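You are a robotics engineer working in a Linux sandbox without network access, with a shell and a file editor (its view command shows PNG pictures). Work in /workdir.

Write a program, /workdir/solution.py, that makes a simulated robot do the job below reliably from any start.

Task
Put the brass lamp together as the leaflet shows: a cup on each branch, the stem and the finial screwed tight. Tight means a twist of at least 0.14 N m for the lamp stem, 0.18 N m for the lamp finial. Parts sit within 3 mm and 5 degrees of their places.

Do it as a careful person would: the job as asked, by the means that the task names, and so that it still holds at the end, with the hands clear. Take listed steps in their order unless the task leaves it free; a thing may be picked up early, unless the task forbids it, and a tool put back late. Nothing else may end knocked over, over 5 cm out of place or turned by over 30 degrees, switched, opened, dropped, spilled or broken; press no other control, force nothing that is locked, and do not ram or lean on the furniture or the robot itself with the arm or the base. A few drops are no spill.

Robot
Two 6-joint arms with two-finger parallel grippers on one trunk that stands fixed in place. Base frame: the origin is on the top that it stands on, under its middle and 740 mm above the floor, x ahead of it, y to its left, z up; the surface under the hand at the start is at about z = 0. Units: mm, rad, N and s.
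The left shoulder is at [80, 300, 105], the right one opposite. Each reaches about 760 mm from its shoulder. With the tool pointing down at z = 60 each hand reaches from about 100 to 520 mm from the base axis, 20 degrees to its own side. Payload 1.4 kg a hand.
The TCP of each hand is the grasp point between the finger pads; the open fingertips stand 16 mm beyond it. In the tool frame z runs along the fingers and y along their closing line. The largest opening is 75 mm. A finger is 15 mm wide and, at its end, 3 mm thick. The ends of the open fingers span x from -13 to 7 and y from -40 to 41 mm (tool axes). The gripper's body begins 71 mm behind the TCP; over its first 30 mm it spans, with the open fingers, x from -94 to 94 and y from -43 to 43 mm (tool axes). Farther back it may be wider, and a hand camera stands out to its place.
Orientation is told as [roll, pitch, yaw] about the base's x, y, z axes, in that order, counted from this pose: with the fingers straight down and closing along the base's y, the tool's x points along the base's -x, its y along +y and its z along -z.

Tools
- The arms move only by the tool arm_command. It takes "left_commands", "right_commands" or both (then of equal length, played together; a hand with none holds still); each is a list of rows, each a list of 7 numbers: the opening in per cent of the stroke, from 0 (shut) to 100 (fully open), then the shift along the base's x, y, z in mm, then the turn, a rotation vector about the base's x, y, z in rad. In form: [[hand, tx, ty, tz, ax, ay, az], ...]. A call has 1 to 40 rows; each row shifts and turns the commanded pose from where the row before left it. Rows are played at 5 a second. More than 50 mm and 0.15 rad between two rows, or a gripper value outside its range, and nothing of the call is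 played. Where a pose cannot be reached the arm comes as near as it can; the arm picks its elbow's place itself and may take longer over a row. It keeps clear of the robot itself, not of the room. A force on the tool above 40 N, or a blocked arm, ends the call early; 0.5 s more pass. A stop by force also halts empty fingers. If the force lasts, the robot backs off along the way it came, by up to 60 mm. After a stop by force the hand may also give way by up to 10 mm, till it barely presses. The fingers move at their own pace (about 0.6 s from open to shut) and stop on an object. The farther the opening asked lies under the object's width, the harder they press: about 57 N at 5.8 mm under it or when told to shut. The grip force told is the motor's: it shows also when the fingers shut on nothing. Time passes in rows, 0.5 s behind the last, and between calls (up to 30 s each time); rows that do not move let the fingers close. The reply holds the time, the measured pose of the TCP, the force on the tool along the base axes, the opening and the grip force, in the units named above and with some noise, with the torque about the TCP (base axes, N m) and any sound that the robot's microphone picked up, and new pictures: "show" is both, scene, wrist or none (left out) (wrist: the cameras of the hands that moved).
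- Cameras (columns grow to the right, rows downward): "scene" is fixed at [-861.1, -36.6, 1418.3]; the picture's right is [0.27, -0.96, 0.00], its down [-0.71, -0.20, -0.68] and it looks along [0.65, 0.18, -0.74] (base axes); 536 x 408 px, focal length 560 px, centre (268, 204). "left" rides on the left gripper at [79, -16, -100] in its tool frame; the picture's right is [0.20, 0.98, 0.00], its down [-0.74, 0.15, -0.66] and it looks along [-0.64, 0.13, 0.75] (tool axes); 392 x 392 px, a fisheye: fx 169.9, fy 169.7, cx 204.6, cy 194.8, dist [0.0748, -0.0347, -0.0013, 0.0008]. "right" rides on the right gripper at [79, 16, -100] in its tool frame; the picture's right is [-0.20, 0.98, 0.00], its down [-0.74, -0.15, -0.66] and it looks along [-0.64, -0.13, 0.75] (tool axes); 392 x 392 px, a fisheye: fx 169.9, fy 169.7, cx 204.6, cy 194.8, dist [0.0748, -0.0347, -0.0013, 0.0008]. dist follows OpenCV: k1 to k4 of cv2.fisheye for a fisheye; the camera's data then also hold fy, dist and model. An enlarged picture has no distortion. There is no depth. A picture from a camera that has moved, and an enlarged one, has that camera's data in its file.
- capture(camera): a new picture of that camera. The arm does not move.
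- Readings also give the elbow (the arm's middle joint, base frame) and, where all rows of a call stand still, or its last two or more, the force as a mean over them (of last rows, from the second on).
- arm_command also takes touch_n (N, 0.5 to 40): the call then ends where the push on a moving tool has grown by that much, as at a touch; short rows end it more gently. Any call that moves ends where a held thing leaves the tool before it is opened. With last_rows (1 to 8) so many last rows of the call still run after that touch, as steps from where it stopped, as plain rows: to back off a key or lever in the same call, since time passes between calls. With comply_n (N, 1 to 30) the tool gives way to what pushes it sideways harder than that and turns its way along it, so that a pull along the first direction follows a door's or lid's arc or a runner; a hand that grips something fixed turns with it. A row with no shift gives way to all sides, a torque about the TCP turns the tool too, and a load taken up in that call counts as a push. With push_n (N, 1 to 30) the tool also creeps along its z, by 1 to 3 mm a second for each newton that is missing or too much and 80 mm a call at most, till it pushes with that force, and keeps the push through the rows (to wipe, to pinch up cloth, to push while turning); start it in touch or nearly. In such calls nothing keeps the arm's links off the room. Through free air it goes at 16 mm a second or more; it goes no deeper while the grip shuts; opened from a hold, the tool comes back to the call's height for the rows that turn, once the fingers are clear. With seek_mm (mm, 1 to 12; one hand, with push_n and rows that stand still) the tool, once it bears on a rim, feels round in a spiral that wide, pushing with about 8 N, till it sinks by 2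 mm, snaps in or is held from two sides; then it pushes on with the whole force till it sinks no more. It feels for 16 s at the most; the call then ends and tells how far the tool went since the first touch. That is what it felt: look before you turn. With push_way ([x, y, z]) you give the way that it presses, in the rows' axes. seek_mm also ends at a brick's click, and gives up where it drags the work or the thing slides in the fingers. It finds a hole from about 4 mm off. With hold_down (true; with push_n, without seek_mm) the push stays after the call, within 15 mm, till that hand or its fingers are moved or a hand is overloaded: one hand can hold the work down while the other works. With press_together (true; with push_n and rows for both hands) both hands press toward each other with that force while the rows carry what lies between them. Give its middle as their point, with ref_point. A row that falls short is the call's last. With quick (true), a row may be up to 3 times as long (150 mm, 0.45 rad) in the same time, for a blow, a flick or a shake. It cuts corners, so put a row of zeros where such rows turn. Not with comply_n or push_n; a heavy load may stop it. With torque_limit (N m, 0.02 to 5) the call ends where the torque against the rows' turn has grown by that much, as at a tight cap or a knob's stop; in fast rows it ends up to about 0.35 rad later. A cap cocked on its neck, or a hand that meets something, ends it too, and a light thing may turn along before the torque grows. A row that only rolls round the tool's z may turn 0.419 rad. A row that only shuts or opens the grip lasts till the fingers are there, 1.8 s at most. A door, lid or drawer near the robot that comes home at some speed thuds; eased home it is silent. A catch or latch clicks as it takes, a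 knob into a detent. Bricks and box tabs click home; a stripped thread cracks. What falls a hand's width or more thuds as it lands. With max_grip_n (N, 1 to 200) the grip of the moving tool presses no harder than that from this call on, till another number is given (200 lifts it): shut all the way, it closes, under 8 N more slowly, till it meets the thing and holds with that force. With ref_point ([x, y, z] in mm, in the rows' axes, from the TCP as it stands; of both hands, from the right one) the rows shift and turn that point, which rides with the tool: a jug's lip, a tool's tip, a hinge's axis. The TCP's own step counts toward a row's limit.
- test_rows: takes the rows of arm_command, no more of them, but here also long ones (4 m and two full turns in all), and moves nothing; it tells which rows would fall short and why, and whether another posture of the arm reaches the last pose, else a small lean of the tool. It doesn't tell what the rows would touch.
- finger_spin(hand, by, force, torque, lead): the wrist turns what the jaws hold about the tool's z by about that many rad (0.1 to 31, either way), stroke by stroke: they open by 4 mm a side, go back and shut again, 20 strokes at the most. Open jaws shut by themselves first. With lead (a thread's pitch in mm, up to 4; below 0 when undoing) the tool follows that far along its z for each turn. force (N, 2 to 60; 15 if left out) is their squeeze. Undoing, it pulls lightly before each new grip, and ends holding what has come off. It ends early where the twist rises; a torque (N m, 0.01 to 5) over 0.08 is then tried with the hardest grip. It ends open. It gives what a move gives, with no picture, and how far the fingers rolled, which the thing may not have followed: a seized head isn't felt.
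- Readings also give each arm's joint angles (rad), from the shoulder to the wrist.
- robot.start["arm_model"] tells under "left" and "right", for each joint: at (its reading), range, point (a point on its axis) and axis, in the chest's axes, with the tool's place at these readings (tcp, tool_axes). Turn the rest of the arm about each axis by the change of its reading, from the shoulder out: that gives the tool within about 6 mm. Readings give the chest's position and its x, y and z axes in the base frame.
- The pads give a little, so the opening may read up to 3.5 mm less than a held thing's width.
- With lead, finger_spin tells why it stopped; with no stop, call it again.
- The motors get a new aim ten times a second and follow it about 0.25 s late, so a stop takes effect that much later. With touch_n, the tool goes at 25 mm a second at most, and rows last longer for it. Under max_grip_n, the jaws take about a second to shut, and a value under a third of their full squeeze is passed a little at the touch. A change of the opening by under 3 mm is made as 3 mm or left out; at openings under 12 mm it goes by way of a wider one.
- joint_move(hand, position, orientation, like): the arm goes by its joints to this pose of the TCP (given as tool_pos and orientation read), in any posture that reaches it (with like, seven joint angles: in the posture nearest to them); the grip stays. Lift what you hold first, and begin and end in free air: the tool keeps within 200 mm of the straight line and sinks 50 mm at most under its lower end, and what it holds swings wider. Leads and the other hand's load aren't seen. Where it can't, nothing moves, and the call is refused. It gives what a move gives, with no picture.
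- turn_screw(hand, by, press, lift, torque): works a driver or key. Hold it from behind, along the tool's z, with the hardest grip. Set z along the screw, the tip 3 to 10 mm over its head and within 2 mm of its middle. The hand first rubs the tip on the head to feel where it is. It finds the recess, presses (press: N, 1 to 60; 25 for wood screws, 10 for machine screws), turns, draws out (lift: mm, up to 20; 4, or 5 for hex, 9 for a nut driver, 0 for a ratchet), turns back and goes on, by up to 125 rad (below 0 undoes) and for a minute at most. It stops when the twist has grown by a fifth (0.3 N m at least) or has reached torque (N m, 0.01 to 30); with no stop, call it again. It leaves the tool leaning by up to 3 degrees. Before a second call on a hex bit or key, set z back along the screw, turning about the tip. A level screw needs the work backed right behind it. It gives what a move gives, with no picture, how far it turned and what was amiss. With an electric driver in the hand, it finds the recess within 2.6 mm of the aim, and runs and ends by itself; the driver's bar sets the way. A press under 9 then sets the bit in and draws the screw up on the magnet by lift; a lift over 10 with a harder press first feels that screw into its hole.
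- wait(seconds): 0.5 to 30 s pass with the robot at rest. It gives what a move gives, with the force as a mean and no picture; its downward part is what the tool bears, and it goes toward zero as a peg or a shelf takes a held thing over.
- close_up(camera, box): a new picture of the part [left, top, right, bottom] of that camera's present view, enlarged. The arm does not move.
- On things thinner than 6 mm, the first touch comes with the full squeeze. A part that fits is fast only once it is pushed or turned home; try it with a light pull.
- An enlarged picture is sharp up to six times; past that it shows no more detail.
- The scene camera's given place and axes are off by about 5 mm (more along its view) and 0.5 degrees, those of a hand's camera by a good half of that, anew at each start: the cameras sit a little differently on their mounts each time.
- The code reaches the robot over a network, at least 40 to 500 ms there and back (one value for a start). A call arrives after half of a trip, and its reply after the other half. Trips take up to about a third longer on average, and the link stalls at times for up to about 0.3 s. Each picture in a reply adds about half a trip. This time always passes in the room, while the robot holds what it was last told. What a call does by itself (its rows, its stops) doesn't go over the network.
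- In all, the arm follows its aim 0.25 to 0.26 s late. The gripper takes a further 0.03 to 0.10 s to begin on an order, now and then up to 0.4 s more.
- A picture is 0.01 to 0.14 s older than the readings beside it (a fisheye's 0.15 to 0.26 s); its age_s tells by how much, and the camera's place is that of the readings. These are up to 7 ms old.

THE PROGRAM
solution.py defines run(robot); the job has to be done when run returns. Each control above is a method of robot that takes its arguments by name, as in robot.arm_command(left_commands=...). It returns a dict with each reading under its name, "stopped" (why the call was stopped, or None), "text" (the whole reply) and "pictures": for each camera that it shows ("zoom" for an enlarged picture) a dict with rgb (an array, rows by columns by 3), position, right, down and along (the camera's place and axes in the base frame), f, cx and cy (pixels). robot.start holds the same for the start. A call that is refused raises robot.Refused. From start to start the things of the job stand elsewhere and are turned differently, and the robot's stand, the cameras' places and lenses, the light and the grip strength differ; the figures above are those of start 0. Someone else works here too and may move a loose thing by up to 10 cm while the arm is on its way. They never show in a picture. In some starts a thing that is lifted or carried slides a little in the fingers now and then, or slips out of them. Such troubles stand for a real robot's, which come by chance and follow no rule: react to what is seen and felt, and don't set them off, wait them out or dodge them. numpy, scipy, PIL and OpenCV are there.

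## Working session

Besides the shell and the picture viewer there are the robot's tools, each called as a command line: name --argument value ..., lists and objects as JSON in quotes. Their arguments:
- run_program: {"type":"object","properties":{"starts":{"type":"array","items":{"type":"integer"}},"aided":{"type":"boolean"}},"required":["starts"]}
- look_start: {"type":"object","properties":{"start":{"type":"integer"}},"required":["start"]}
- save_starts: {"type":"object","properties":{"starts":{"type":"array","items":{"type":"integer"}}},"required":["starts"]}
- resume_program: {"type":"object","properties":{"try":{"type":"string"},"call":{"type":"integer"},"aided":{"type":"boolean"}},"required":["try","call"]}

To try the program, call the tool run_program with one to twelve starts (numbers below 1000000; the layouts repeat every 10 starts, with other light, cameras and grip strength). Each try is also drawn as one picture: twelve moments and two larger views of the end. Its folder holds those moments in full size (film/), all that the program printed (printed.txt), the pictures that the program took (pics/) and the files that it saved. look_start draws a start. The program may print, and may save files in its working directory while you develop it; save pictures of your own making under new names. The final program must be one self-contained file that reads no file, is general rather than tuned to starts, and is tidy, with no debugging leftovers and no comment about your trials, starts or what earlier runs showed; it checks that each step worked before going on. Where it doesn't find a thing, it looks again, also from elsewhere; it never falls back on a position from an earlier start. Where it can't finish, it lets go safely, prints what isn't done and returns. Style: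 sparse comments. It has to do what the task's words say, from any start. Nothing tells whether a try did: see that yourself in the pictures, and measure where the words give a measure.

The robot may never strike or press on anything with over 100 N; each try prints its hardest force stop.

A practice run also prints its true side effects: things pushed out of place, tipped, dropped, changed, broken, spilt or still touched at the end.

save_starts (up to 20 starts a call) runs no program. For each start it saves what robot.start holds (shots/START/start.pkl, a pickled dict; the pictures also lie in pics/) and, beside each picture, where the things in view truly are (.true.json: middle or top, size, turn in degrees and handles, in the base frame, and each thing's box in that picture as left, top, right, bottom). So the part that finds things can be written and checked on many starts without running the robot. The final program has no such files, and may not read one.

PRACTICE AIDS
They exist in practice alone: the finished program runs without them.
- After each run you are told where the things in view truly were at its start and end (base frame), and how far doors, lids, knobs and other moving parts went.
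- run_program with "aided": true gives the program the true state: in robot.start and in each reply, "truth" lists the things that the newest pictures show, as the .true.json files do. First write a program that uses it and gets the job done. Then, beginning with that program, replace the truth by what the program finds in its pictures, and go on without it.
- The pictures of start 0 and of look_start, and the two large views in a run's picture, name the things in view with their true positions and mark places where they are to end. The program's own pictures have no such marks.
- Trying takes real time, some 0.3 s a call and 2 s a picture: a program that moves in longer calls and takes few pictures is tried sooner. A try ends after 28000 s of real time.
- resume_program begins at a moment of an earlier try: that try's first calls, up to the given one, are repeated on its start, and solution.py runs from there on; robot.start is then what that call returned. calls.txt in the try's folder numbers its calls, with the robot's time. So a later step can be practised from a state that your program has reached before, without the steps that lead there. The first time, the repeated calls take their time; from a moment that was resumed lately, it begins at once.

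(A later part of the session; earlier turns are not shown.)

run_program --starts '[9]' --aided true

```text
start 9: the program ran to its end; ended at 2 s after 10 calls; force stops 0; side effects: none; picture: runs/003_start9/film.png
truly, at the start (base frame, mm): lamp foot middle [365.0, 209.0, 60.0], turned 38.0 degrees; lamp branch middle [599.0, 278.0, 21.0], turned 52.0 degrees; oil cup middle [398.0, 79.0, 16.0], turned -53.0 degrees; lamp branch middle [648.0, 492.0, 21.0], turned 140.0 degrees; oil cup middle [22.0, -115.0, 16.0], turned 21.0 degrees; lamp branch middle [306.0, 396.0, 21.0], turned -46.0 degrees; oil cup middle [106.0, -25.0, 16.0], turned -73.0 degrees; lamp branch middle [212.0, 341.0, 21.0], turned -41.0 degrees; oil cup middle [219.0, -12.0, 16.0], turned 123.0 degrees; lamp branch middle [713.0, 387.0, 21.0], turned 32.0 degrees; oil cup middle [-11.0, 129.0, 16.0], turned -47.0 degrees; drip dish middle [530.0, 165.0, 5.0], turned 82.0 degrees; ball spacer middle [340.0, 12.0, 11.0], turned 65.0 degrees; oil bowl middle [295.0, -229.0, 11.0], turned -124.0 degrees; lamp stem middle [214.0, 208.0, 14.0], turned 144.0 degrees; lamp finial middle [624.0, 208.0, 13.0], turned 129.0 degrees
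truly, at the end (base frame, mm): lamp foot middle [365.0, 209.0, 60.0], turned 38.0 degrees; lamp branch middle [599.0, 278.0, 21.0], turned 52.0 degrees; oil cup middle [398.0, 79.0, 16.0], turned -53.0 degrees; lamp branch middle [648.0, 492.0, 21.0], turned 140.0 degrees; oil cup middle [22.0, -115.0, 16.0], turned 21.0 degrees; lamp branch middle [306.0, 396.0, 21.0], turned -46.0 degrees; oil cup middle [106.0, -25.0, 16.0], turned -73.0 degrees; lamp branch middle [212.0, 341.0, 21.0], turned -41.0 degrees; oil cup middle [219.0, -12.0, 16.0], turned 123.0 degrees; lamp branch middle [713.0, 387.0, 21.0], turned 32.0 degrees; oil cup middle [-11.0, 129.0, 16.0], turned -47.0 degrees; drip dish middle [530.0, 165.0, 5.0], turned 82.0 degrees; ball spacer middle [340.0, 12.0, 11.0], turned 65.0 degrees; oil bowl middle [295.0, -229.0, 11.0], turned -124.0 degrees; lamp stem middle [214.0, 208.0, 14.0], turned 144.0 degrees; lamp finial middle [624.0, 208.0, 13.0], turned 129.0 degrees
'f': 2428.4, 'cx': 576.8, 'cy': 1028.4, 'age_s': 0.107} 5.10 times; it has an f, cx and cy of its own
leaf2 (408, 536, 3) {'position': array([ 268.1,  418.3, 1127.8]), 'right': array([-0.8436, -0.537 ,  0.    ]), 'down': array([-0.527 ,  0.8279, -0.1918]), 'along': array([ 0.103 , -0.1618, -0.9814]), 'f': 2428.4, 'cx': 66.4, 'cy': 1041.4, 'age_s': 0.104} 5.10 times; it has an f, cx and cy of its own
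leaf3 (408, 536, 3) {'position': array([ 268.1,  418.3, 1127.8]), 'right': array([-0.8436, -0.537 ,  0.    ]), 'down': array([-0.527 ,  0.8279, -0.1918]), 'along': array([ 0.103 , -0.1618, -0.9814]), 'f': 2426.2, 'cx': 525.5, 'cy': 785.4, 'age_s': 0.085} 5.10 times; it has an f, cx and cy of its own
leaf4 (408, 536, 3) {'position': array([ 268.1,  418.3, 1127.8]), 'right': array([-0.8436, -0.537 ,  0.    ]), 'down': array([-0.527 ,  0.8279, -0.1918]), 'along': array([ 0.103 , -0.1618, -0.9814]), 'f': 2426.2, 'cx': 41.0, 'cy': 861.9, 'age_s': 0.092} 5.10 times; it has an f, cx and cy of its own
rack (408, 536, 3) {'position': array([ 268.1,  418.3, 1127.8]), 'right': array([-0.8436, -0.537 ,  0.    ]), 'down': array([-0.527 ,  0.8279, -0.1918]), 'along': array([ 0.103 , -0.1618, -0.9814]), 'f': 2124.9, 'cx': 571.7, 'cy': 20.9, 'age_s': 0.1} 4.47 times; it has an f, cx and cy of its own
br (408, 536, 3) {'position': array([ 268.1,  418.3, 1127.8]), 'right': array([-0.8436, -0.537 ,  0.    ]), 'down': array([-0.527 ,  0.8279, -0.1918]), 'along': array([ 0.103 , -0.1618, -0.9814]), 'f': 1940.9, 'cx': 861.6, 'cy': 138.7, 'age_s': 0.107} 4.08 times; it has an f, cx and cy of its own
br2 (408, 536, 3) {'position': array([ 268.1,  418.3, 1127.8]), 'right': array([-0.8436, -0.537 ,  0.    ]), 'down': array([-0.527 ,  0.8279, -0.1918]), 'along': array([ 0.103 , -0.1618, -0.9814]), 'f': 2772.7, 'cx': 168.9, 'cy': -268.1, 'age_s': 0.104} 5.83 times; it has an f, cx and cy of its own
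fin (408, 536, 3) {'position': array([ 268.1,  418.3, 1127.8]), 'right': array([-0.8436, -0.537 ,  0.    ]), 'down': array([-0.527 ,  0.8279, -0.1918]), 'along': array([ 0.103 , -0.1618, -0.9814]), 'f': 1416.6, 'cx': 291.8, 'cy': 364.8, 'age_s': 0.078} 2.98 times; it has an f, cx and cy of its own
bowl (408, 536, 3) {'position': array([ 268.1,  418.3, 1127.8]), 'right': array([-0.8436, -0.537 ,  0.    ]), 'down': array([-0.527 ,  0.8279, -0.1918]), 'along': array([ 0.103 , -0.1618, -0.9814]), 'f': 3881.8, 'cx': -809.1, 'cy': 1256.6, 'age_s': 0.106} 8.16 times; it has an f, cx and cy of its own
```

```bash
cd /workdir && ls runs/003_start9 runs/003_start9/* && head -3 runs/003_start9/printed.txt && cd runs/003_start9 && python3 -c "
import cv2,numpy as np,glob
f=lambda n: cv2.imread(glob.glob('**/'+n+'.png',recursive=True)[0])
a=np.vstack([np.hstack([f('leaf1'),f('leaf2')]),np.hstack([f('leaf3'),f('leaf4')])])
cv2.imwrite('/workdir/view/a.png',cv2.resize(a,None,fx=1.6,fy=1.6,interpolation=cv2.INTER_CUBIC))
a=np.vstack([np.hstack([f('leaf'),f('rack'),f('br')]),np.hstack([f('br2'),f('fin'),f('bowl')])])
cv2.imwrite('/workdir/view/b.png',a)
"
```

```text
runs/003_start9/bowl.png
runs/003_start9/br.png
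runs/003_start9/br2.png
runs/003_start9/calls.txt
runs/003_start9/film.png
runs/003_start9/fin.png
runs/003_start9/leaf.png
runs/003_start9/leaf1.png
runs/003_start9/leaf2.png
runs/003_start9/leaf3.png
runs/003_start9/leaf4.png
runs/003_start9/printed.txt
runs/003_start9/rack.png
runs/003_start9/solution.py

runs/003_start9:
bowl.png
br.png
br2.png
calls.txt
film
film.png
fin.png
leaf.png
leaf1.png
leaf2.png
leaf3.png
leaf4.png
pics
printed.txt
rack.png
solution.py

runs/003_start9/film:
00_0s.png
01_0s.png
02_0s.png
03_0s.png
04_0s.png
05_0s.png
06_2s.png
07_2s.png
08_2s.png
09_2s.png
10_2s.png
11_2s.png

runs/003_start9/pics:
000_left.json
000_left.png
000_right.json
000_right.png
000_scene.json
000_scene.png
001_zoom.json
001_zoom.png
002_zoom.json
002_zoom.png
003_zoom.json
003_zoom.png
004_zoom.json
004_zoom.png
005_zoom.json
005_zoom.png
006_zoom.json
006_zoom.png
007_zoom.json
007_zoom.png
008_zoom.json
008_zoom.png
009_zoom.json
009_zoom.png
010_zoom.json
010_zoom.png
['Refused', 'start']
leaf (408, 536, 3) {'position': array([ 268.1,  418.3, 1127.8]), 'right': array([-0.8436, -0.537 ,  0.    ]), 'down': array([-0.527 ,  0.8279, -0.1918]), 'along': array([ 0.103 , -0.1618, -0.9814]), 'f': 1186.0, 'cx': 294.2, 'cy': 508.6, 'age_s': 0.099} 2.49 times; it has an f, cx and cy of its own
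leaf1 (408, 536, 3) {'position': array([ 268.1,  418.3, 1127.8]), 'right': array([-0.8436, -0.537 ,  0.    ]), 'down': array([-0.527 ,  0.8279, -0.1918]), 'along': array([ 0.103 , -0.1618, -0.9814]), 'f': 2428.4, 'cx': 576.8, 'cy': 1028.4, 'age_s': 0.107} 5.10 times; it has an f, cx and cy of its own
```

View /workdir/view/a.png

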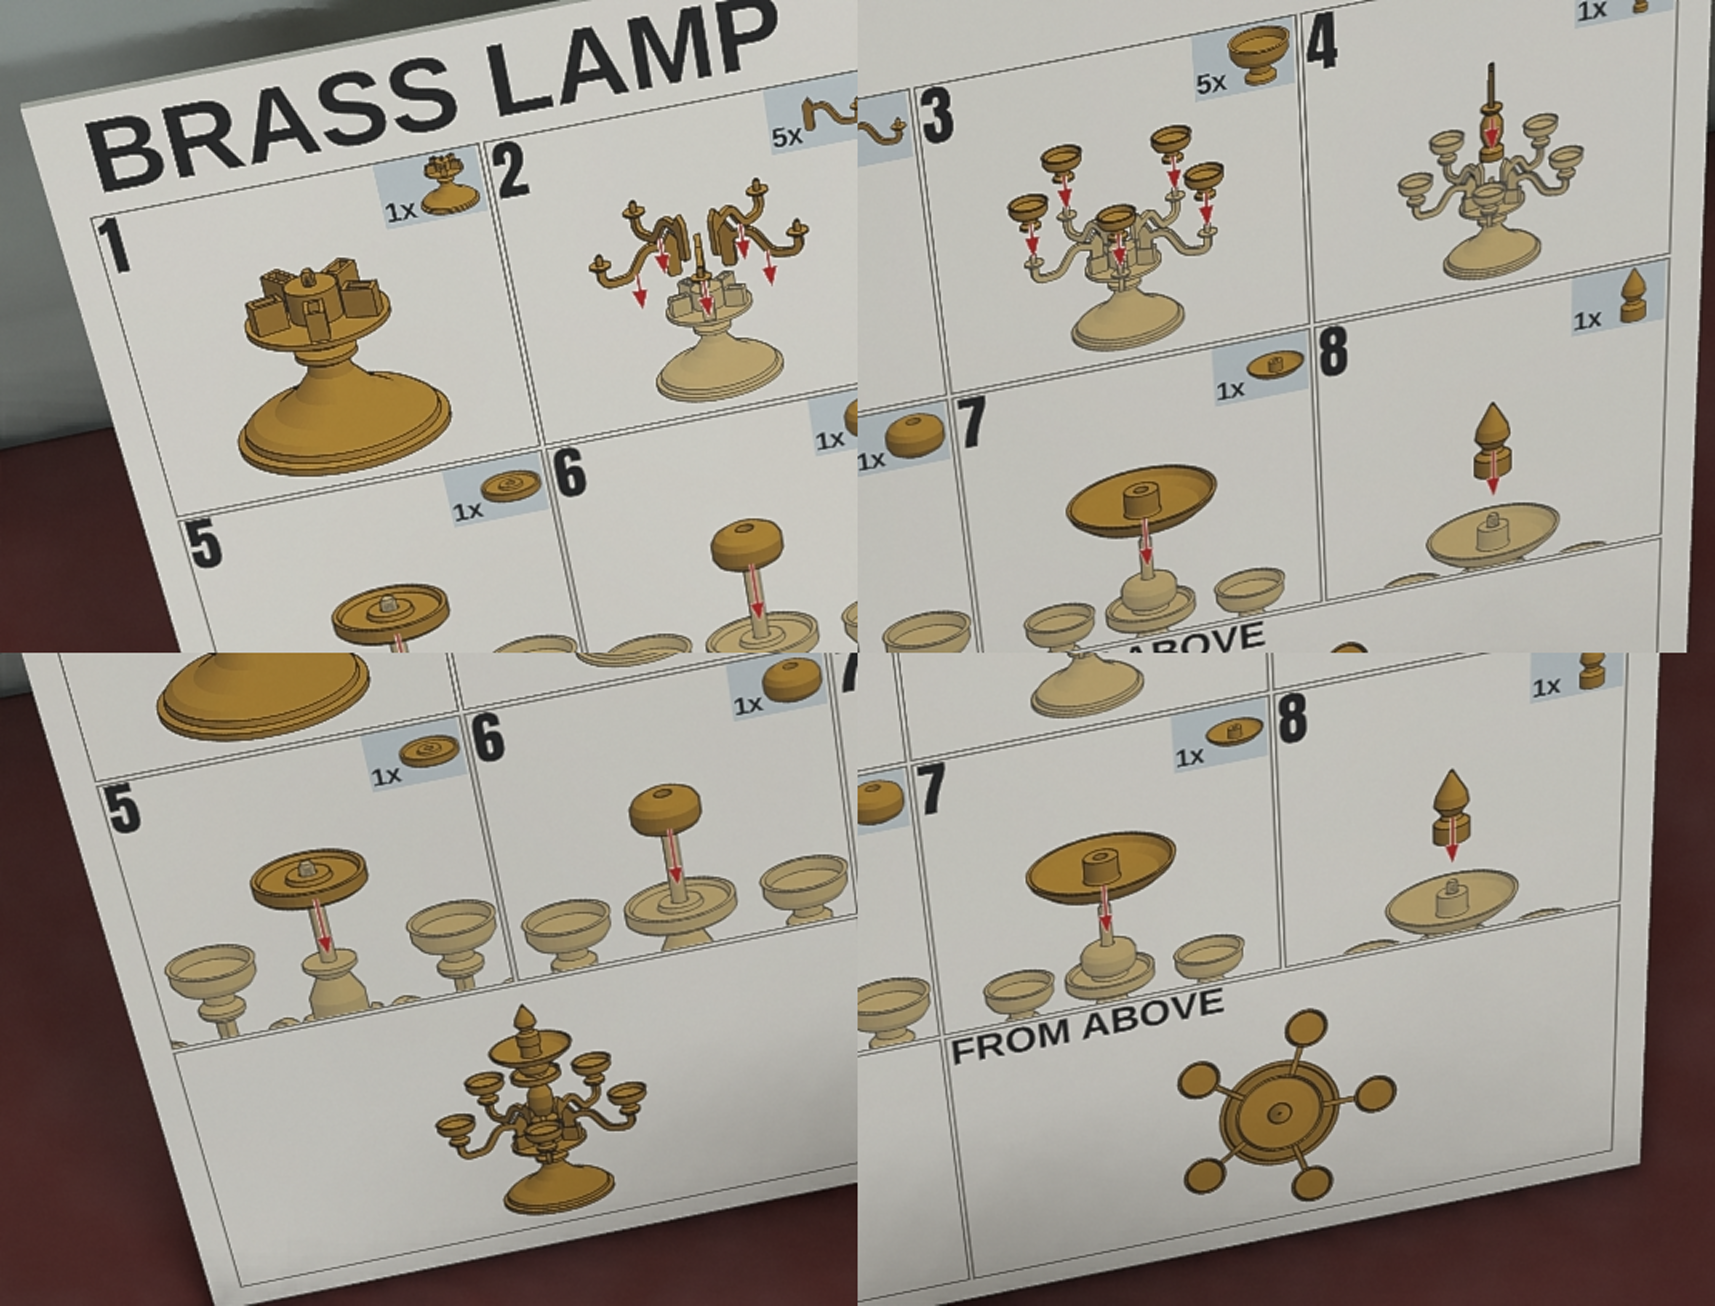

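View /workdir/view/b.png

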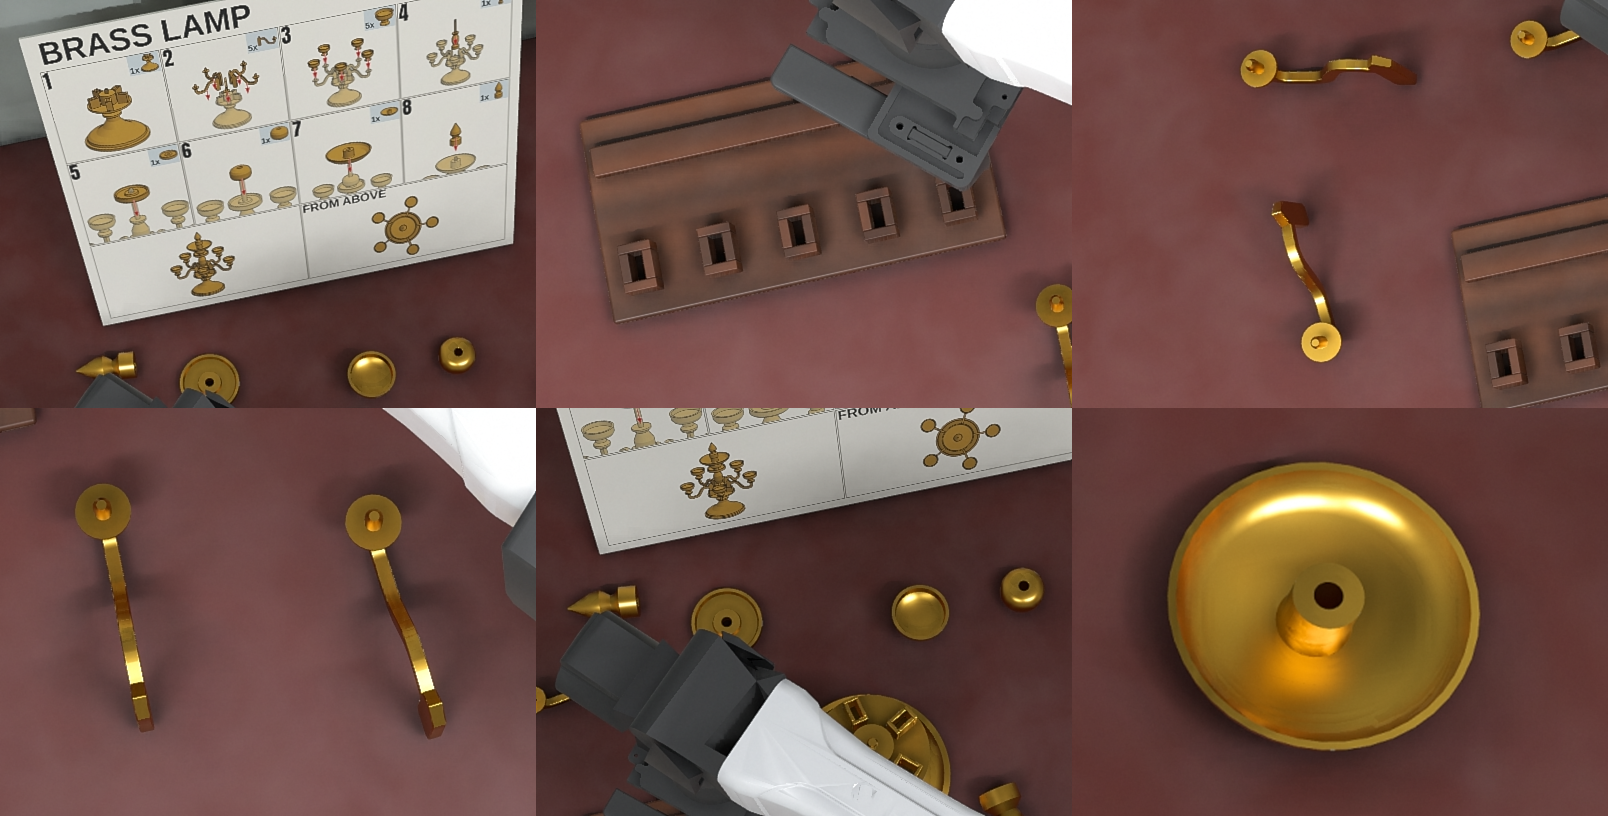

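```bash
cd /workdir
cat > dev/kin0.py <<'E'
import numpy as np, pickle
from scipy.spatial.transform import Rotation as Rot
np.set_printoptions(precision=2,suppress=True,linewidth=200)
for st in (0,1,5):
  s=pickle.load(open(f'/workdir/shots/{st}/start.pkl','rb'))
  for side in ('left','right'):
    m=s['arm_model'][side]
    at=np.array(m['at']);P=np.array(m['point']);A=np.array(m['axis'])
    T=np.eye(4)
    out=[]
    for j in range(7):
        if j==2: continue
        out.append((T[:3,:3]@P[j]+T[:3,3],T[:3,:3]@A[j]))
        ref=[0,0,0,np.pi/2,np.pi/2,np.pi/2,0][j]
        R=Rot.from_rotvec(A[j]/np.linalg.norm(A[j])*(ref-at[j])).as_matrix()
        D=np.eye(4);D[:3,:3]=R;D[:3,3]=P[j]-R@P[j]
        T=T@D
    print(side)
    for p,a in out: print('  ',p,np.round(a*1000)/10)
    print('  tcp',T[:3,:3]@m['tcp']+T[:3,3],(T[:3,:3]@np.array(m['tool_axes']).T).ravel()*100)
E
python3 dev/kin0.py; cat runs/003_start9/calls.txt
```

```text
left
   [ 60.  300.  -40.9] [   0.    0. -100.]
   [ 80.   299.99   0.  ] [  0. 100.   0.]
   [ 79.97 300.   264.05] [  0. 100.   0.]
   [324.97 299.94 324.06] [  0. 100.   0.]
   [364.49 300.02 250.06] [100.  -0.  -0.]
   [324.99 299.98 214.76] [  0.  -0. 100.]
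  tcp [280.92 299.98  83.75] [-100.      0.02   -0.      0.02  100.      0.     -0.      0.   -100.  ]
right
   [  60.  -300.   -40.9] [  0.   0. 100.]
   [  80.   -300.01    0.  ] [ -0. 100.   0.]
   [  80.06 -300.02  264.07] [ -0. 100.  -0.]
   [ 325.05 -299.93  324.  ] [ -0. 100.  -0.]
   [ 364.54 -299.95  249.99] [-100.   -0.   -0.]
   [ 325.03 -299.96  214.7 ] [   0.    0. -100.]
  tcp [ 281.01 -300.02   83.7 ] [-100.     -0.01    0.     -0.01  100.      0.01   -0.      0.01 -100.  ]
left
   [ 60.  300.  -40.9] [   0.    0. -100.]
   [ 80.   299.98  -0.  ] [ -0. 100.   0.]
   [ 80.01 300.02 264.09] [ -0. 100.  -0.]
   [324.97 300.02 324.07] [ -0. 100.  -0.]
   [364.5  299.98 250.03] [100.   0.  -0.]
   [324.96 300.02 214.77] [  0.  -0. 100.]
  tcp [280.92 300.02  83.71] [-100.     -0.01   -0.     -0.01  100.      0.01    0.01    0.01 -100.  ]
right
   [  60.  -300.   -40.9] [  0.   0. 100.]
   [  80.   -299.96   -0.  ] [  0. 100.   0.]
   [  80.02 -299.96  263.99] [  0. 100.   0.]
   [ 324.96 -300.04  324.07] [  0. 100.   0.]
   [ 364.44 -300.02  250.1 ] [-100.    0.   -0.]
   [ 324.93 -300.03  214.77] [   0.   -0. -100.]
  tcp [ 280.98 -300.06   83.72] [-100.      0.      0.02    0.    100.     -0.01   -0.02   -0.01 -100.  ]
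left
   [ 60.  300.  -40.9] [   0.    0. -100.]
   [ 80.   299.99   0.  ] [ -0. 100.   0.]
   [ 79.99 299.99 264.06] [ -0. 100.   0.]
   [325.03 299.93 324.08] [ -0. 100.   0.]
   [364.5  300.01 250.01] [100.   0.   0.]
   [324.94 299.96 214.78] [ -0.  -0. 100.]
  tcp [281.01 300.04  83.75] [-100.     -0.01    0.01   -0.01  100.      0.      0.      0.   -100.  ]
right
   [  60.  -300.   -40.9] [  0.   0. 100.]
   [  79.95 -299.98    0.  ] [ -0. 100.   0.]
   [  79.97 -299.99  264.04] [ -0. 100.  -0.]
   [ 324.98 -299.92  324.03] [ -0. 100.  -0.]
   [ 364.52 -299.97  250.01] [-100.   -0.    0.]
   [ 324.95 -299.99  214.73] [  -0.    0. -100.]
  tcp [ 280.93 -299.95   83.74] [-100.     -0.01   -0.     -0.01  100.      0.      0.      0.01 -100.  ]
1 0.1 s close_up
2 0.3 s close_up
3 0.6 s close_up
4 0.8 s close_up
5 1.1 s close_up
6 1.3 s close_up
7 1.6 s close_up
8 1.8 s close_up
9 2.0 s close_up
10 2.3 s close_up
```

```bash
cd /workdir && cat > dev/kin.py <<'E'
import numpy as np
from scipy.spatial.transform import Rotation as Rot
np.set_printoptions(precision=2,suppress=True,linewidth=200)
DOWN=np.diag([-1.,1.,-1.])
BASE={'left':np.array([60.,300.,105.]),'right':np.array([60.,-300.,105.])}
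SIGN={'left':-1.,'right':1.}
LO=np.array([-2.583,-1.536,0.26,-1.536,0.035,-2.059]);HI=np.array([2.583,2.059,3.054,1.536,3.107,2.059])
def rx(a):c,s=np.cos(a),np.sin(a);return np.array([[1,0,0],[0,c,-s],[0,s,c]])
def ry(a):c,s=np.cos(a),np.sin(a);return np.array([[c,0,s],[0,1,0],[-s,0,c]])
def rz(a):c,s=np.cos(a),np.sin(a);return np.array([[c,-s,0],[s,c,0],[0,0,1]])
def rv(v):return Rot.from_rotvec(v).as_matrix()
def vr(R):return Rot.from_matrix(R).as_rotvec()
def pose(R,p):
    T=np.eye(4);T[:3,:3]=R;T[:3,3]=p;return T
def joints(r,side):
    q=np.array(r[side+'_joint angles'])[[0,1,3,4,5,6]];s=SIGN[side]
    return np.array([s*q[0],q[1],q[2],q[3],np.pi/2-s*(q[4]-np.pi/2),-s*q[5]])
def fk(side,q):
    R=rz(q[0]);p=BASE[side]+R@[20,0,0]
    R=R@ry(q[1]);p=p+R@[0,0,264]
    R=R@ry(q[2]-np.pi/2);p=p+R@[245,0,60]
    R=R@ry(q[3]-np.pi/2);p=p+R@[0,0,-74]
    R=R@rx(q[4]-np.pi/2)@rz(q[5])
    return pose(R@DOWN,p+R@[-44,0,-166.3])
def ik(side,T):
    R=T[:3,:3]@DOWN;w=T[:3,3]-R@[-44,0,-166.3]-BASE[side]
    a=np.arctan2(w[1],w[0]);M=rz(-a)@R
    b=np.arcsin(np.clip(-M[1,2],-1,1));pitch=np.arctan2(M[0,2],M[2,2]);c=np.arctan2(M[1,0],M[1,1])
    u=np.hypot(w[0],w[1])-20+74*np.sin(pitch);v=w[2]+74*np.cos(pitch)
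    L=np.hypot(245,60);k=(u*u+v*v-264**2-L*L)/(2*264*L)
    if abs(k)>1:return None
    e=np.arccos(k);q1=np.arctan2(u,v)-np.arctan2(L*np.sin(e),264+L*k);q2=e+np.arctan2(60,245)
    return np.array([a,q1,q2,pitch+np.pi-q1-q2,b+np.pi/2,c])
def margin(q):
    return -9 if q is None else min((q-LO).min(),(HI-q).min())
def read(r,side):
    return pose(Rot.from_euler('xyz',r[side+'_orientation']).as_matrix()@DOWN,r[side+'_tool_pos'])
def tool(p,yaw=0,tilt=0,roll=0):
    return pose(rz(yaw)@ry(-tilt)@rz(roll)@DOWN,p)
E
cat > dev/t.py <<'E'
from kin import *
import pickle
for st in (1,4):
  s=pickle.load(open(f'/workdir/shots/{st}/start.pkl','rb'))
  for side in ('left','right'):
    q=joints(s,side);print(q,ik(side,fk(side,q)),fk(side,q)[:3,3],s[side+'_tool_pos'],vr(fk(side,q)[:3,:3]@read(s,side)[:3,:3].T)*1000)
E
cd dev; python3 t.py; cd ..
cat > dev/ex.py <<'E'
import sys,pickle,time
from kin import *
class Ex:
    def __init__(s,robot):
        s.r=robot;s.last=robot.start;s.cmd={k:read(robot.start,k) for k in BASE};s.g={'left':100,'right':100};s.log=[]
    def rec(s,tag,r):
        s.log.append((tag,r));return r
    def save(s): pickle.dump(s.log,open('log.pkl','wb'))
    def move(s,side,T,g=None,step=45,astep=0.13,hold=0,**kw):
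        if g is not None:s.g[side]=g
        C=s.cmd[side];d=T[:3,3]-C[:3,3];w=vr(T[:3,:3]@C[:3,:3].T)
        n=int(max(1,np.ceil(np.linalg.norm(d)/step),np.ceil(np.linalg.norm(w)/astep)))
        rows=[[s.g[side],*map(float,d/n),*map(float,w/n)]]*n+[[s.g[side],0,0,0,0,0,0]]*hold
        t=time.time()
        r=s.r.arm_command(**{side+'_commands':rows},**kw)
        s.cmd[side]=T.copy();s.last=r
        M=read(r,side)
        print(side,'goal',T[:3,3],'err',M[:3,3]-T[:3,3],np.degrees(vr(M[:3,:3]@T[:3,:3].T)),'F',r[side+'_contact_force'],r['stopped'],'m %.2f'%margin(ik(side,T)),'t',r['time'],'%.2f'%(time.time()-t))
        return s.rec('move',r)
    def zoom(s,cam,pic,p,rad,tag='zoom'):
        u=project(pic,np.array([p],float))[0]
        d=np.linalg.norm(np.array(p)-pic['position']);h=rad/d*pic['f']
        H,W=pic['rgb'].shape[:2]
        box=[float(np.clip(u[0]-h*W/H,0,W-2)),float(np.clip(u[1]-h,0,H-2)),float(np.clip(u[0]+h*W/H,2,W)),float(np.clip(u[1]+h,2,H))]
        t=time.time()
        try:r=s.r.close_up(camera=cam,box=box)
        except s.r.Refused as e: print('refused',tag,e);return
        z=r['pictures']['zoom'];print(tag,box,z['rgb'].shape,z['f'],z['cx'],z['cy'],z['along'],'%.2f'%(time.time()-t))
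        r['reading']={k:v for k,v in s.last.items() if k not in('pictures','truth')}
        return s.rec(tag,r)
def project(pic,P):
    d=P-pic['position'];x,y,z=d@pic['right'],d@pic['down'],d@pic['along']
    if pic.get('model')=='fisheye':
        r=np.hypot(x,y);t=np.arctan2(r,z);k=pic['dist']
        k=t*(1+k[0]*t**2+k[1]*t**4+k[2]*t**6+k[3]*t**8)/np.maximum(r,1e-9)
        return np.c_[pic['f']*k*x+pic['cx'],pic['fy']*k*y+pic['cy']]
    return np.c_[pic['f']*x/z+pic['cx'],pic['f']*y/z+pic['cy']]
E
cat > solution.py <<'E'
import sys
sys.path.insert(0,'/workdir/dev')
from ex import *
def run(robot):
    e=Ex(robot);D=np.radians
    tr={}
    for t in robot.start['truth']: tr.setdefault(t['name'],[]).append(np.array(t['centre']))
    print(tr.keys())
    f=tr['lamp foot'][0]
    e.move('left',tool([398,297,160]))
    r=e.move('left',tool([300,480,260],D(40),D(35)),show='scene')
    print(r['text']);print(r.keys())
    sp=r['pictures']['scene']
    tr={}
    for t in r['truth']: tr.setdefault(t['name'],[]).append(np.array(t['centre']))
    for n,v in tr.items():
        for p in v[:3 if 'branch' in n else 1]:
            e.zoom('scene',sp,p+([0,0,40] if n=='lamp foot' else 0),{'lamp foot':60,'lamp stem':75}.get(n,50),n)
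    e.zoom('scene',sp,f,85,'lamp foot')
    e.zoom('scene',sp,np.array([250,440,340]),170,'grip')
    yaw=np.arctan2(f[1]-300,f[0]-60)
    for (dy,tilt,back,z) in [(0,25,0,170),(0,45,30,150),(0,5,-60,160),(-35,35,0,170),(35,35,0,170),(0,70,100,150)]:
        a=yaw+D(dy)
        p=f*[1,1,0]+[-back*np.cos(a),-back*np.sin(a),z]
        r=e.move('left',tool(p+[0,0,25],a,D(tilt)))
        r=e.move('left',tool(p,a,D(tilt)),hold=2,show='wrist')
        lp=r['pictures']['left']
        e.zoom('left',lp,f*[1,1,0]+[0,0,100],60,'hfoot')
        e.zoom('scene',sp,p+[0,0,50],150,'grip')
    e.save()
E
```

```text
[-0.    0.44  1.26  1.45  1.57  0.01] [-0.    0.44  1.26  1.45  1.57  0.01] [398.63 298.04 133.33] [398.2, 298.0, 133.4] [ 0.19 -1.57  2.  ]
[ 0.2   0.07  1.74  1.34  1.57 -0.2 ] [ 0.2   0.07  1.74  1.34  1.57 -0.2 ] [ 300.64 -241.95  130.52] [301.1, -242.0, 130.5] [1.43 1.23 0.01]
[-0.01  0.43  1.27  1.44  1.57  0.01] [-0.    0.43  1.27  1.44  1.57  0.  ] [397.52 297.46 130.65] [397.5, 297.6, 130.9] [ 0.22  1.43 -1.  ]
[ 0.21  0.43  1.28  1.43  1.57 -0.21] [ 0.21  0.43  1.28  1.43  1.57 -0.21] [ 389.06 -218.84  130.54] [389.3, -219.0, 130.2] [-0.33 -0.71  2.  ]
```

run_program --starts '[8]' --aided true

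```text
start 8: the program ran to its end; ended at 36 s after 40 calls; force stops 0; side effects: none; picture: runs/004_start8/film.png
truly, at the start (base frame, mm): lamp foot middle [344.0, 216.0, 60.0], turned 137.0 degrees; lamp branch middle [652.0, 345.0, 21.0], turned 66.0 degrees; oil cup middle [192.0, 261.0, 16.0], turned -113.0 degrees; lamp branch middle [373.0, 353.0, 21.0], turned 132.0 degrees; oil cup middle [-34.0, 148.0, 16.0], turned -26.0 degrees; lamp branch middle [449.0, 302.0, 21.0], turned 39.0 degrees; oil cup middle [140.0, -12.0, 16.0], turned 55.0 degrees; lamp branch middle [615.0, 607.0, 21.0], turned -64.0 degrees; oil cup middle [162.0, 131.0, 16.0], turned 170.0 degrees; lamp branch middle [180.0, 377.0, 21.0], turned 114.0 degrees; oil cup middle [197.0, -104.0, 16.0], turned -78.0 degrees; drip dish middle [518.0, 270.0, 5.0], turned 71.0 degrees; ball spacer middle [281.0, 307.0, 11.0], turned -102.0 degrees; oil bowl middle [276.0, 57.0, 11.0], turned 51.0 degrees; lamp stem middle [386.0, 38.0, 14.0], turned -122.0 degrees; lamp finial middle [274.0, 435.0, 13.0], turned -2.0 degrees
truly, at the end (base frame, mm): lamp foot middle [344.0, 216.0, 60.0], turned 137.0 degrees; lamp branch middle [652.0, 345.0, 21.0], turned 66.0 degrees; oil cup middle [192.0, 261.0, 16.0], turned -113.0 degrees; lamp branch middle [373.0, 353.0, 21.0], turned 132.0 degrees; lamp branch middle [449.0, 302.0, 21.0], turned 39.0 degrees; lamp branch middle [615.0, 607.0, 21.0], turned -64.0 degrees; oil cup middle [162.0, 131.0, 16.0], turned 170.0 degrees; lamp branch middle [180.0, 377.0, 21.0], turned 114.0 degrees; oil cup middle [197.0, -104.0, 16.0], turned -78.0 degrees; drip dish middle [518.0, 270.0, 5.0], turned 71.0 degrees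; ball spacer middle [281.0, 307.0, 11.0], turned -102.0 degrees; oil bowl middle [276.0, 57.0, 11.0], turned 51.0 degrees; lamp stem middle [386.0, 38.0, 14.0], turned -122.0 degrees; lamp finial middle [274.0, 435.0, 13.0], turned -2.0 degrees; furniture polish can middle [205.0, -403.0, 98.0], turned -135.0 degrees; lid middle [205.0, -403.0, 190.0], turned -135.0 degrees
2, -0.6, 0.9] None m 0.80 t 15.3 0.74
left goal [315.23 224.51 150.  ] err [-0.83  0.19 -5.9 ] [-0.06 -0.2   0.38] F [0.8, -1.4, 1.1] None m 0.77 t 16.7 0.97
hfoot [146.2417801674328, 86.0580436734798, 266.8544004441466, 206.6706639501936] (392, 392, 3) 468.7 188.9 356.0 [ 0.99 -0.15 -0.08] 0.51
grip [145.711288828315, 56.003911491217664, 329.98999926744943, 196.2757657060812] (408, 536, 3) 1509.5 355.7 430.4 [-0.2  -0.78 -0.59] 0.42
left goal [401.54 198.98 185.  ] err [10.66 -4.08 -8.4 ] [-1.22 -4.11 -0.02] F [-4.1, 1.6, -3.7] None m -0.07 t 19.6 0.80
left goal [401.54 198.98 160.  ] err [-2.94 -0.68 -7.9 ] [-0.4  -0.94 -0.15] F [2.3, 0.2, 1.5] None m 0.05 t 21.0 0.92
hfoot [153.24819759829444, 24.876250047022907, 291.0714784485178, 162.69953089724623] (392, 392, 3) 265.2 143.7 442.6 [ 0.73 -0.08 -0.68] 0.53
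grip [103.46571882485186, 51.49380385009695, 286.59375999667753, 190.8897754883523] (408, 536, 3) 1519.3 481.5 446.3 [-0.2  -0.78 -0.59] 0.52
left goal [344. 216. 195.] err [-1.7  1.9 -7.3] [-0.69 -0.43  0.3 ] F [2.0, 0.1, 1.2] None m 0.45 t 24.1 1.27
left goal [344. 216. 170.] err [-2.7  1.1 -6.8] [-0.68 -0.54  0.25] F [0.2, 0.4, 1.3] None m 0.55 t 25.5 1.22
hfoot [150.38797001010408, 58.40716266840755, 277.72642419424585, 185.74561685254932] (392, 392, 3) 387.7 164.3 412.6 [ 0.71 -0.67 -0.23] 0.47
grip [130.56720703943017, 46.80586021787977, 315.8450432512891, 187.83824300601117] (408, 536, 3) 1502.0 397.6 454.9 [-0.2  -0.78 -0.59] 0.49
left goal [344. 216. 195.] err [-1.7 -0.4 -6.2] [ 0.38 -1.15 -0.13] F [-2.4, 2.7, -2.7] None m 0.45 t 29.2 1.04
left goal [344. 216. 170.] err [-2.3 -0.6 -7.8] [ 0.42 -0.96 -0.06] F [1.3, -0.1, 0.1] None m 0.55 t 30.6 0.92
hfoot [148.22921965675295, 58.63498695847129, 276.3875460737779, 186.79331337549627] (392, 392, 3) 387.1 170.3 409.9 [ 0.87  0.43 -0.23] 0.53
grip [130.56720703943017, 46.80586021787977, 315.8450432512891, 187.83824300601117] (408, 536, 3) 1502.0 397.6 454.9 [-0.2  -0.78 -0.59] 0.50
left goal [248.11 244.36 175.  ] err [10.29 -2.96 -6.6 ] [-0.81  3.15  4.55] F [-1.9, -1.2, -1.4] None m 0.23 t 33.7 1.17
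left goal [248.11 244.36 150.  ] err [10.59 -2.86 17.6 ] [-0.84  3.16  4.61] F [1.6, -0.9, 0.5] None m 0.17 t 34.7 0.90
hfoot [157.543548362704, 65.9158339842387, 252.62417394795213, 160.99645956948683] (392, 392, 3) 533.2 194.0 499.0 [ 0.95 -0.06  0.3 ] 0.50
grip [178.51925700045047, 56.284773054736704, 363.4549838648486, 197.0567442500248] (408, 536, 3) 1503.9 259.3 428.0 [-0.2  -0.78 -0.59] 0.51
```

```bash
cd /workdir && cut -c1-220 runs/004_start8/printed.txt | head -60; cat > dev/show.py <<'E'
import sys,pickle,cv2,numpy as np
def mont(ims,cols,out,scale=1):
    h=max(i.shape[0] for i in ims);w=max(i.shape[1] for i in ims)
    rows=(len(ims)+cols-1)//cols
    M=np.zeros((rows*h,cols*w,3),np.uint8)
    for k,i in enumerate(ims): M[k//cols*h:k//cols*h+i.shape[0],k%cols*w:k%cols*w+i.shape[1]]=i
    if scale!=1:M=cv2.resize(M,None,fx=scale,fy=scale,interpolation=cv2.INTER_AREA if scale<1 else cv2.INTER_CUBIC)
    cv2.imwrite(out,M[:,:,::-1])
if __name__=='__main__':
    L=pickle.load(open(sys.argv[1]+'/log.pkl','rb'))
    tags=sys.argv[2].split(',')
    ims=[]
    for i,(t,r) in enumerate(L):
        for c,p in r.get('pictures',{}).items():
            if t in tags or c in tags:
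                im=p['rgb'].copy();cv2.putText(im,str(i),(3,14),0,.5,(0,255,255),1);ims.append(im)
    mont(ims,int(sys.argv[3]),'/workdir/view/'+(sys.argv[4] if len(sys.argv)>4 else 'a')+'.png',float(sys.argv[5]) if len(sys.argv)>5 else 1)
E
python3 dev/show.py runs/004_start8 "lamp foot,lamp branch,oil cup,drip dish,ball spacer,oil bowl,lamp stem,lamp finial" 3 a; python3 dev/show.py runs/004_start8 hfoot,left 4 b;  python3 dev/show.py runs/004_start8 grip 3 c
```

```text
dict_keys(['lamp foot', 'lamp branch', 'oil cup', 'drip dish', 'ball spacer', 'oil bowl', 'lamp stem', 'lamp finial'])
left goal [398. 297. 160.] err [12.9 -0.4 -8.5] [-0.11 -3.32 -0.  ] F [-2.2, 0.5, -2.3] None m -0.03 t 1.1 0.52
left goal [300. 480. 260.] err [-0.7 -1.  -6.9] [ 0.08  0.2  -0.28] F [2.6, 1.9, 3.2] None m 0.33 t 3.4 1.34
time: 3.4
left_tool_pos: [299.3, 479.0, 253.1]
left_orientation: [0.004, -0.609, 0.691]
left_contact_force: [2.6, 1.9, 3.2]
left_wrist_torque: [0.04, -0.02, -0.01]
left_grip_width: 74.9
left_gripper_force: 0.1
left_joint angles: [-0.628, -0.185, 0.0, 1.541, 1.178, 1.609, 0.052]
left_elbow: [36.8, 283.1, 364.9]
right_tool_pos: [299.3, -242.3, 130.7]
right_orientation: [0.003, 0.004, 0.003]
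right_contact_force: [1.5, 0.2, -0.7]
right_wrist_torque: [0.02, 0.0, 0.0]
right_grip_width: 74.9
right_gripper_force: 0.1
right_joint angles: [0.199, 0.066, 0.0, 1.735, 1.344, 1.567, 0.197]
right_elbow: [97.0, -293.1, 368.1]
left joints allow a turn about the tool's z of: [2.269, -2.094]
chest position: [-0.0, -0.1, 105.0]
chest axes: [[1.0, 0.0, 0.0], [0.0, 1.0, 0.0], [0.0, 0.0, 1.0]]
dict_keys(['stopped', 'text', 'time', 'left_tool_pos', 'left_orientation', 'left_contact_force', 'left_wrist_torque', 'left_grip_width', 'left_gripper_force', 'left_joint angles', 'left_elbow', 'right_tool_pos', 'right_o
lamp foot [190.7367130894537, 139.45647806987392, 261.1344702402171, 193.04283052791772] (408, 536, 3) 3952.1 588.5 491.4 [-0.2  -0.78 -0.59] 0.39
lamp branch [57.374099898883244, 229.7097402620857, 119.18621546417391, 276.7607536028293] (408, 536, 3) 4496.5 1824.6 -222.6 [-0.2  -0.78 -0.59] 0.34
lamp branch [195.15837570586743, 209.84622132779103, 257.4957163290719, 257.29703284694665] (408, 536, 3) 4458.7 625.8 -49.8 [-0.2  -0.78 -0.59] 0.43
lamp branch [156.74348916896125, 201.60115020066587, 217.22080134801362, 247.63611917278035] (408, 536, 3) 4598.9 986.1 21.5 [-0.2  -0.78 -0.59] 0.43
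oil cup [267.65182645138344, 176.8754244669336, 324.3729703323327, 220.05122055541736] (408, 536, 3) 4902.5 3.1 255.9 [-0.2  -0.78 -0.59] 0.46
drip dish [124.83955998310745, 204.1565904700248, 183.54158941997702, 248.8402248174927] (408, 536, 3) 4739.9 1307.6 -1.5 [-0.2  -0.78 -0.59] 0.48
ball spacer [233.89096147658034, 195.18354934578085, 293.2044217573363, 240.33260120128168] (408, 536, 3) 4691.9 308.2 79.7 [-0.2  -0.78 -0.59] 0.41
oil bowl [216.71041228177413, 141.51079282296897, 267.12631081978634, 179.88707379966482] (408, 536, 3) 5515.3 545.3 664.1 [-0.2  -0.78 -0.59] 0.40
lamp stem [160.75884230958368, 132.78058964696862, 236.3383967600598, 190.3112952734504] (408, 536, 3) 3683.3 760.8 505.2 [-0.2  -0.78 -0.59] 0.40
lamp finial [250.00178579827644, 229.12235746702137, 314.67809154091213, 278.3535752711172] (408, 536, 3) 4295.9 149.2 -207.7 [-0.2  -0.78 -0.59] 0.34
furniture polish can [212.87042788067717, 47.77760641052601, 252.1823202266185, 77.70158416639178] (408, 536, 3) 7079.7 751.5 2130.5 [-0.2  -0.78 -0.59] 0.53
lid [211.33625091479365, 18.8677893953664, 251.34669538642237, 49.323500858844966] (408, 536, 3) 6955.8 759.8 2480.7 [-0.2  -0.78 -0.59] 0.36
lamp foot [177.81270907405997, 143.9919322883777, 275.73322417270623, 218.52844378137712] (408, 536, 3) 2842.0 493.8 328.6 [-0.2  -0.78 -0.59] 0.38
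grip [167.93811502908594, 3.4599305050069944, 432.7432956297308, 205.0280530517665] (408, 536, 3) 1050.7 202.6 405.9 [-0.2  -0.78 -0.59] 0.45
left goal [344. 216. 195.] err [-1.6  0.3 -5.1] [-0.12 -0.24  0.35] F [-2.2, 0.6, -2.5] None m 0.39 t 11.6 2.21
left goal [344. 216. 170.] err [-1.3 -0.4 -5.3] [-0.03 -0.09  0.2 ] F [2.6, 0.0, 1.7] None m 0.48 t 13.0 1.18
hfoot [150.4576457773631, 68.25071578337182, 271.38295522173394, 189.17602522774266] (392, 392, 3) 433.0 173.8 406.0 [ 0.9  -0.12 -0.41] 0.51
grip [130.56720703943017, 46.80586021787977, 315.8450432512891, 187.83824300601117] (408, 536, 3) 1502.0 397.6 454.9 [-0.2  -0.78 -0.59] 0.47
left goal [315.23 224.51 175.  ] err [-1.23 -0.61 -6.4 ] [-0.01 -0.03  0.2 ] F [0.2, -0.6, 0.9] None m 0.80 t 15.3 0.74
left goal [315.23 224.51 150.  ] err [-0.83  0.19 -5.9 ] [-0.06 -0.2   0.38] F [0.8, -1.4, 1.1] None m 0.77 t 16.7 0.97
hfoot [146.2417801674328, 86.0580436734798, 266.8544004441466, 206.6706639501936] (392, 392, 3) 468.7 188.9 356.0 [ 0.99 -0.15 -0.08] 0.51
grip [145.711288828315, 56.003911491217664, 329.98999926744943, 196.2757657060812] (408, 536, 3) 1509.5 355.7 430.4 [-0.2  -0.78 -0.59] 0.42
left goal [401.54 198.98 185.  ] err [10.66 -4.08 -8.4 ] [-1.22 -4.11 -0.02] F [-4.1, 1.6, -3.7] None m -0.07 t 19.6 0.80
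left goal [401.54 198.98 160.  ] err [-2.94 -0.68 -7.9 ] [-0.4  -0.94 -0.15] F [2.3, 0.2, 1.5] None m 0.05 t 21.0 0.92
hfoot [153.24819759829444, 24.876250047022907, 291.0714784485178, 162.69953089724623] (392, 392, 3) 265.2 143.7 442.6 [ 0.73 -0.08 -0.68] 0.53
grip [103.46571882485186, 51.49380385009695, 286.59375999667753, 190.8897754883523] (408, 536, 3) 1519.3 481.5 446.3 [-0.2  -0.78 -0.59] 0.52
left goal [344. 216. 195.] err [-1.7  1.9 -7.3] [-0.69 -0.43  0.3 ] F [2.0, 0.1, 1.2] None m 0.45 t 24.1 1.27
left goal [344. 216. 170.] err [-2.7  1.1 -6.8] [-0.68 -0.54  0.25] F [0.2, 0.4, 1.3] None m 0.55 t 25.5 1.22
hfoot [150.38797001010408, 58.40716266840755, 277.72642419424585, 185.74561685254932] (392, 392, 3) 387.7 164.3 412.6 [ 0.71 -0.67 -0.23] 0.47
grip [130.56720703943017, 46.80586021787977, 315.8450432512891, 187.83824300601117] (408, 536, 3) 1502.0 397.6 454.9 [-0.2  -0.78 -0.59] 0.49
left goal [344. 216. 195.] err [-1.7 -0.4 -6.2] [ 0.38 -1.15 -0.13] F [-2.4, 2.7, -2.7] None m 0.45 t 29.2 1.04
left goal [344. 216. 170.] err [-2.3 -0.6 -7.8] [ 0.42 -0.96 -0.06] F [1.3, -0.1, 0.1] None m 0.55 t 30.6 0.92
hfoot [148.22921965675295, 58.63498695847129, 276.3875460737779, 186.79331337549627] (392, 392, 3) 387.1 170.3 409.9 [ 0.87  0.43 -0.23] 0.53
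grip [130.56720703943017, 46.80586021787977, 315.8450432512891, 187.83824300601117] (408, 536, 3) 1502.0 397.6 454.9 [-0.2  -0.78 -0.59] 0.50
left goal [248.11 244.36 175.  ] err [10.29 -2.96 -6.6 ] [-0.81  3.15  4.55] F [-1.9, -1.2, -1.4] None m 0.23 t 33.7 1.17
left goal [248.11 244.36 150.  ] err [10.59 -2.86 17.6 ] [-0.84  3.16  4.61] F [1.6, -0.9, 0.5] None m 0.17 t 34.7 0.90
```

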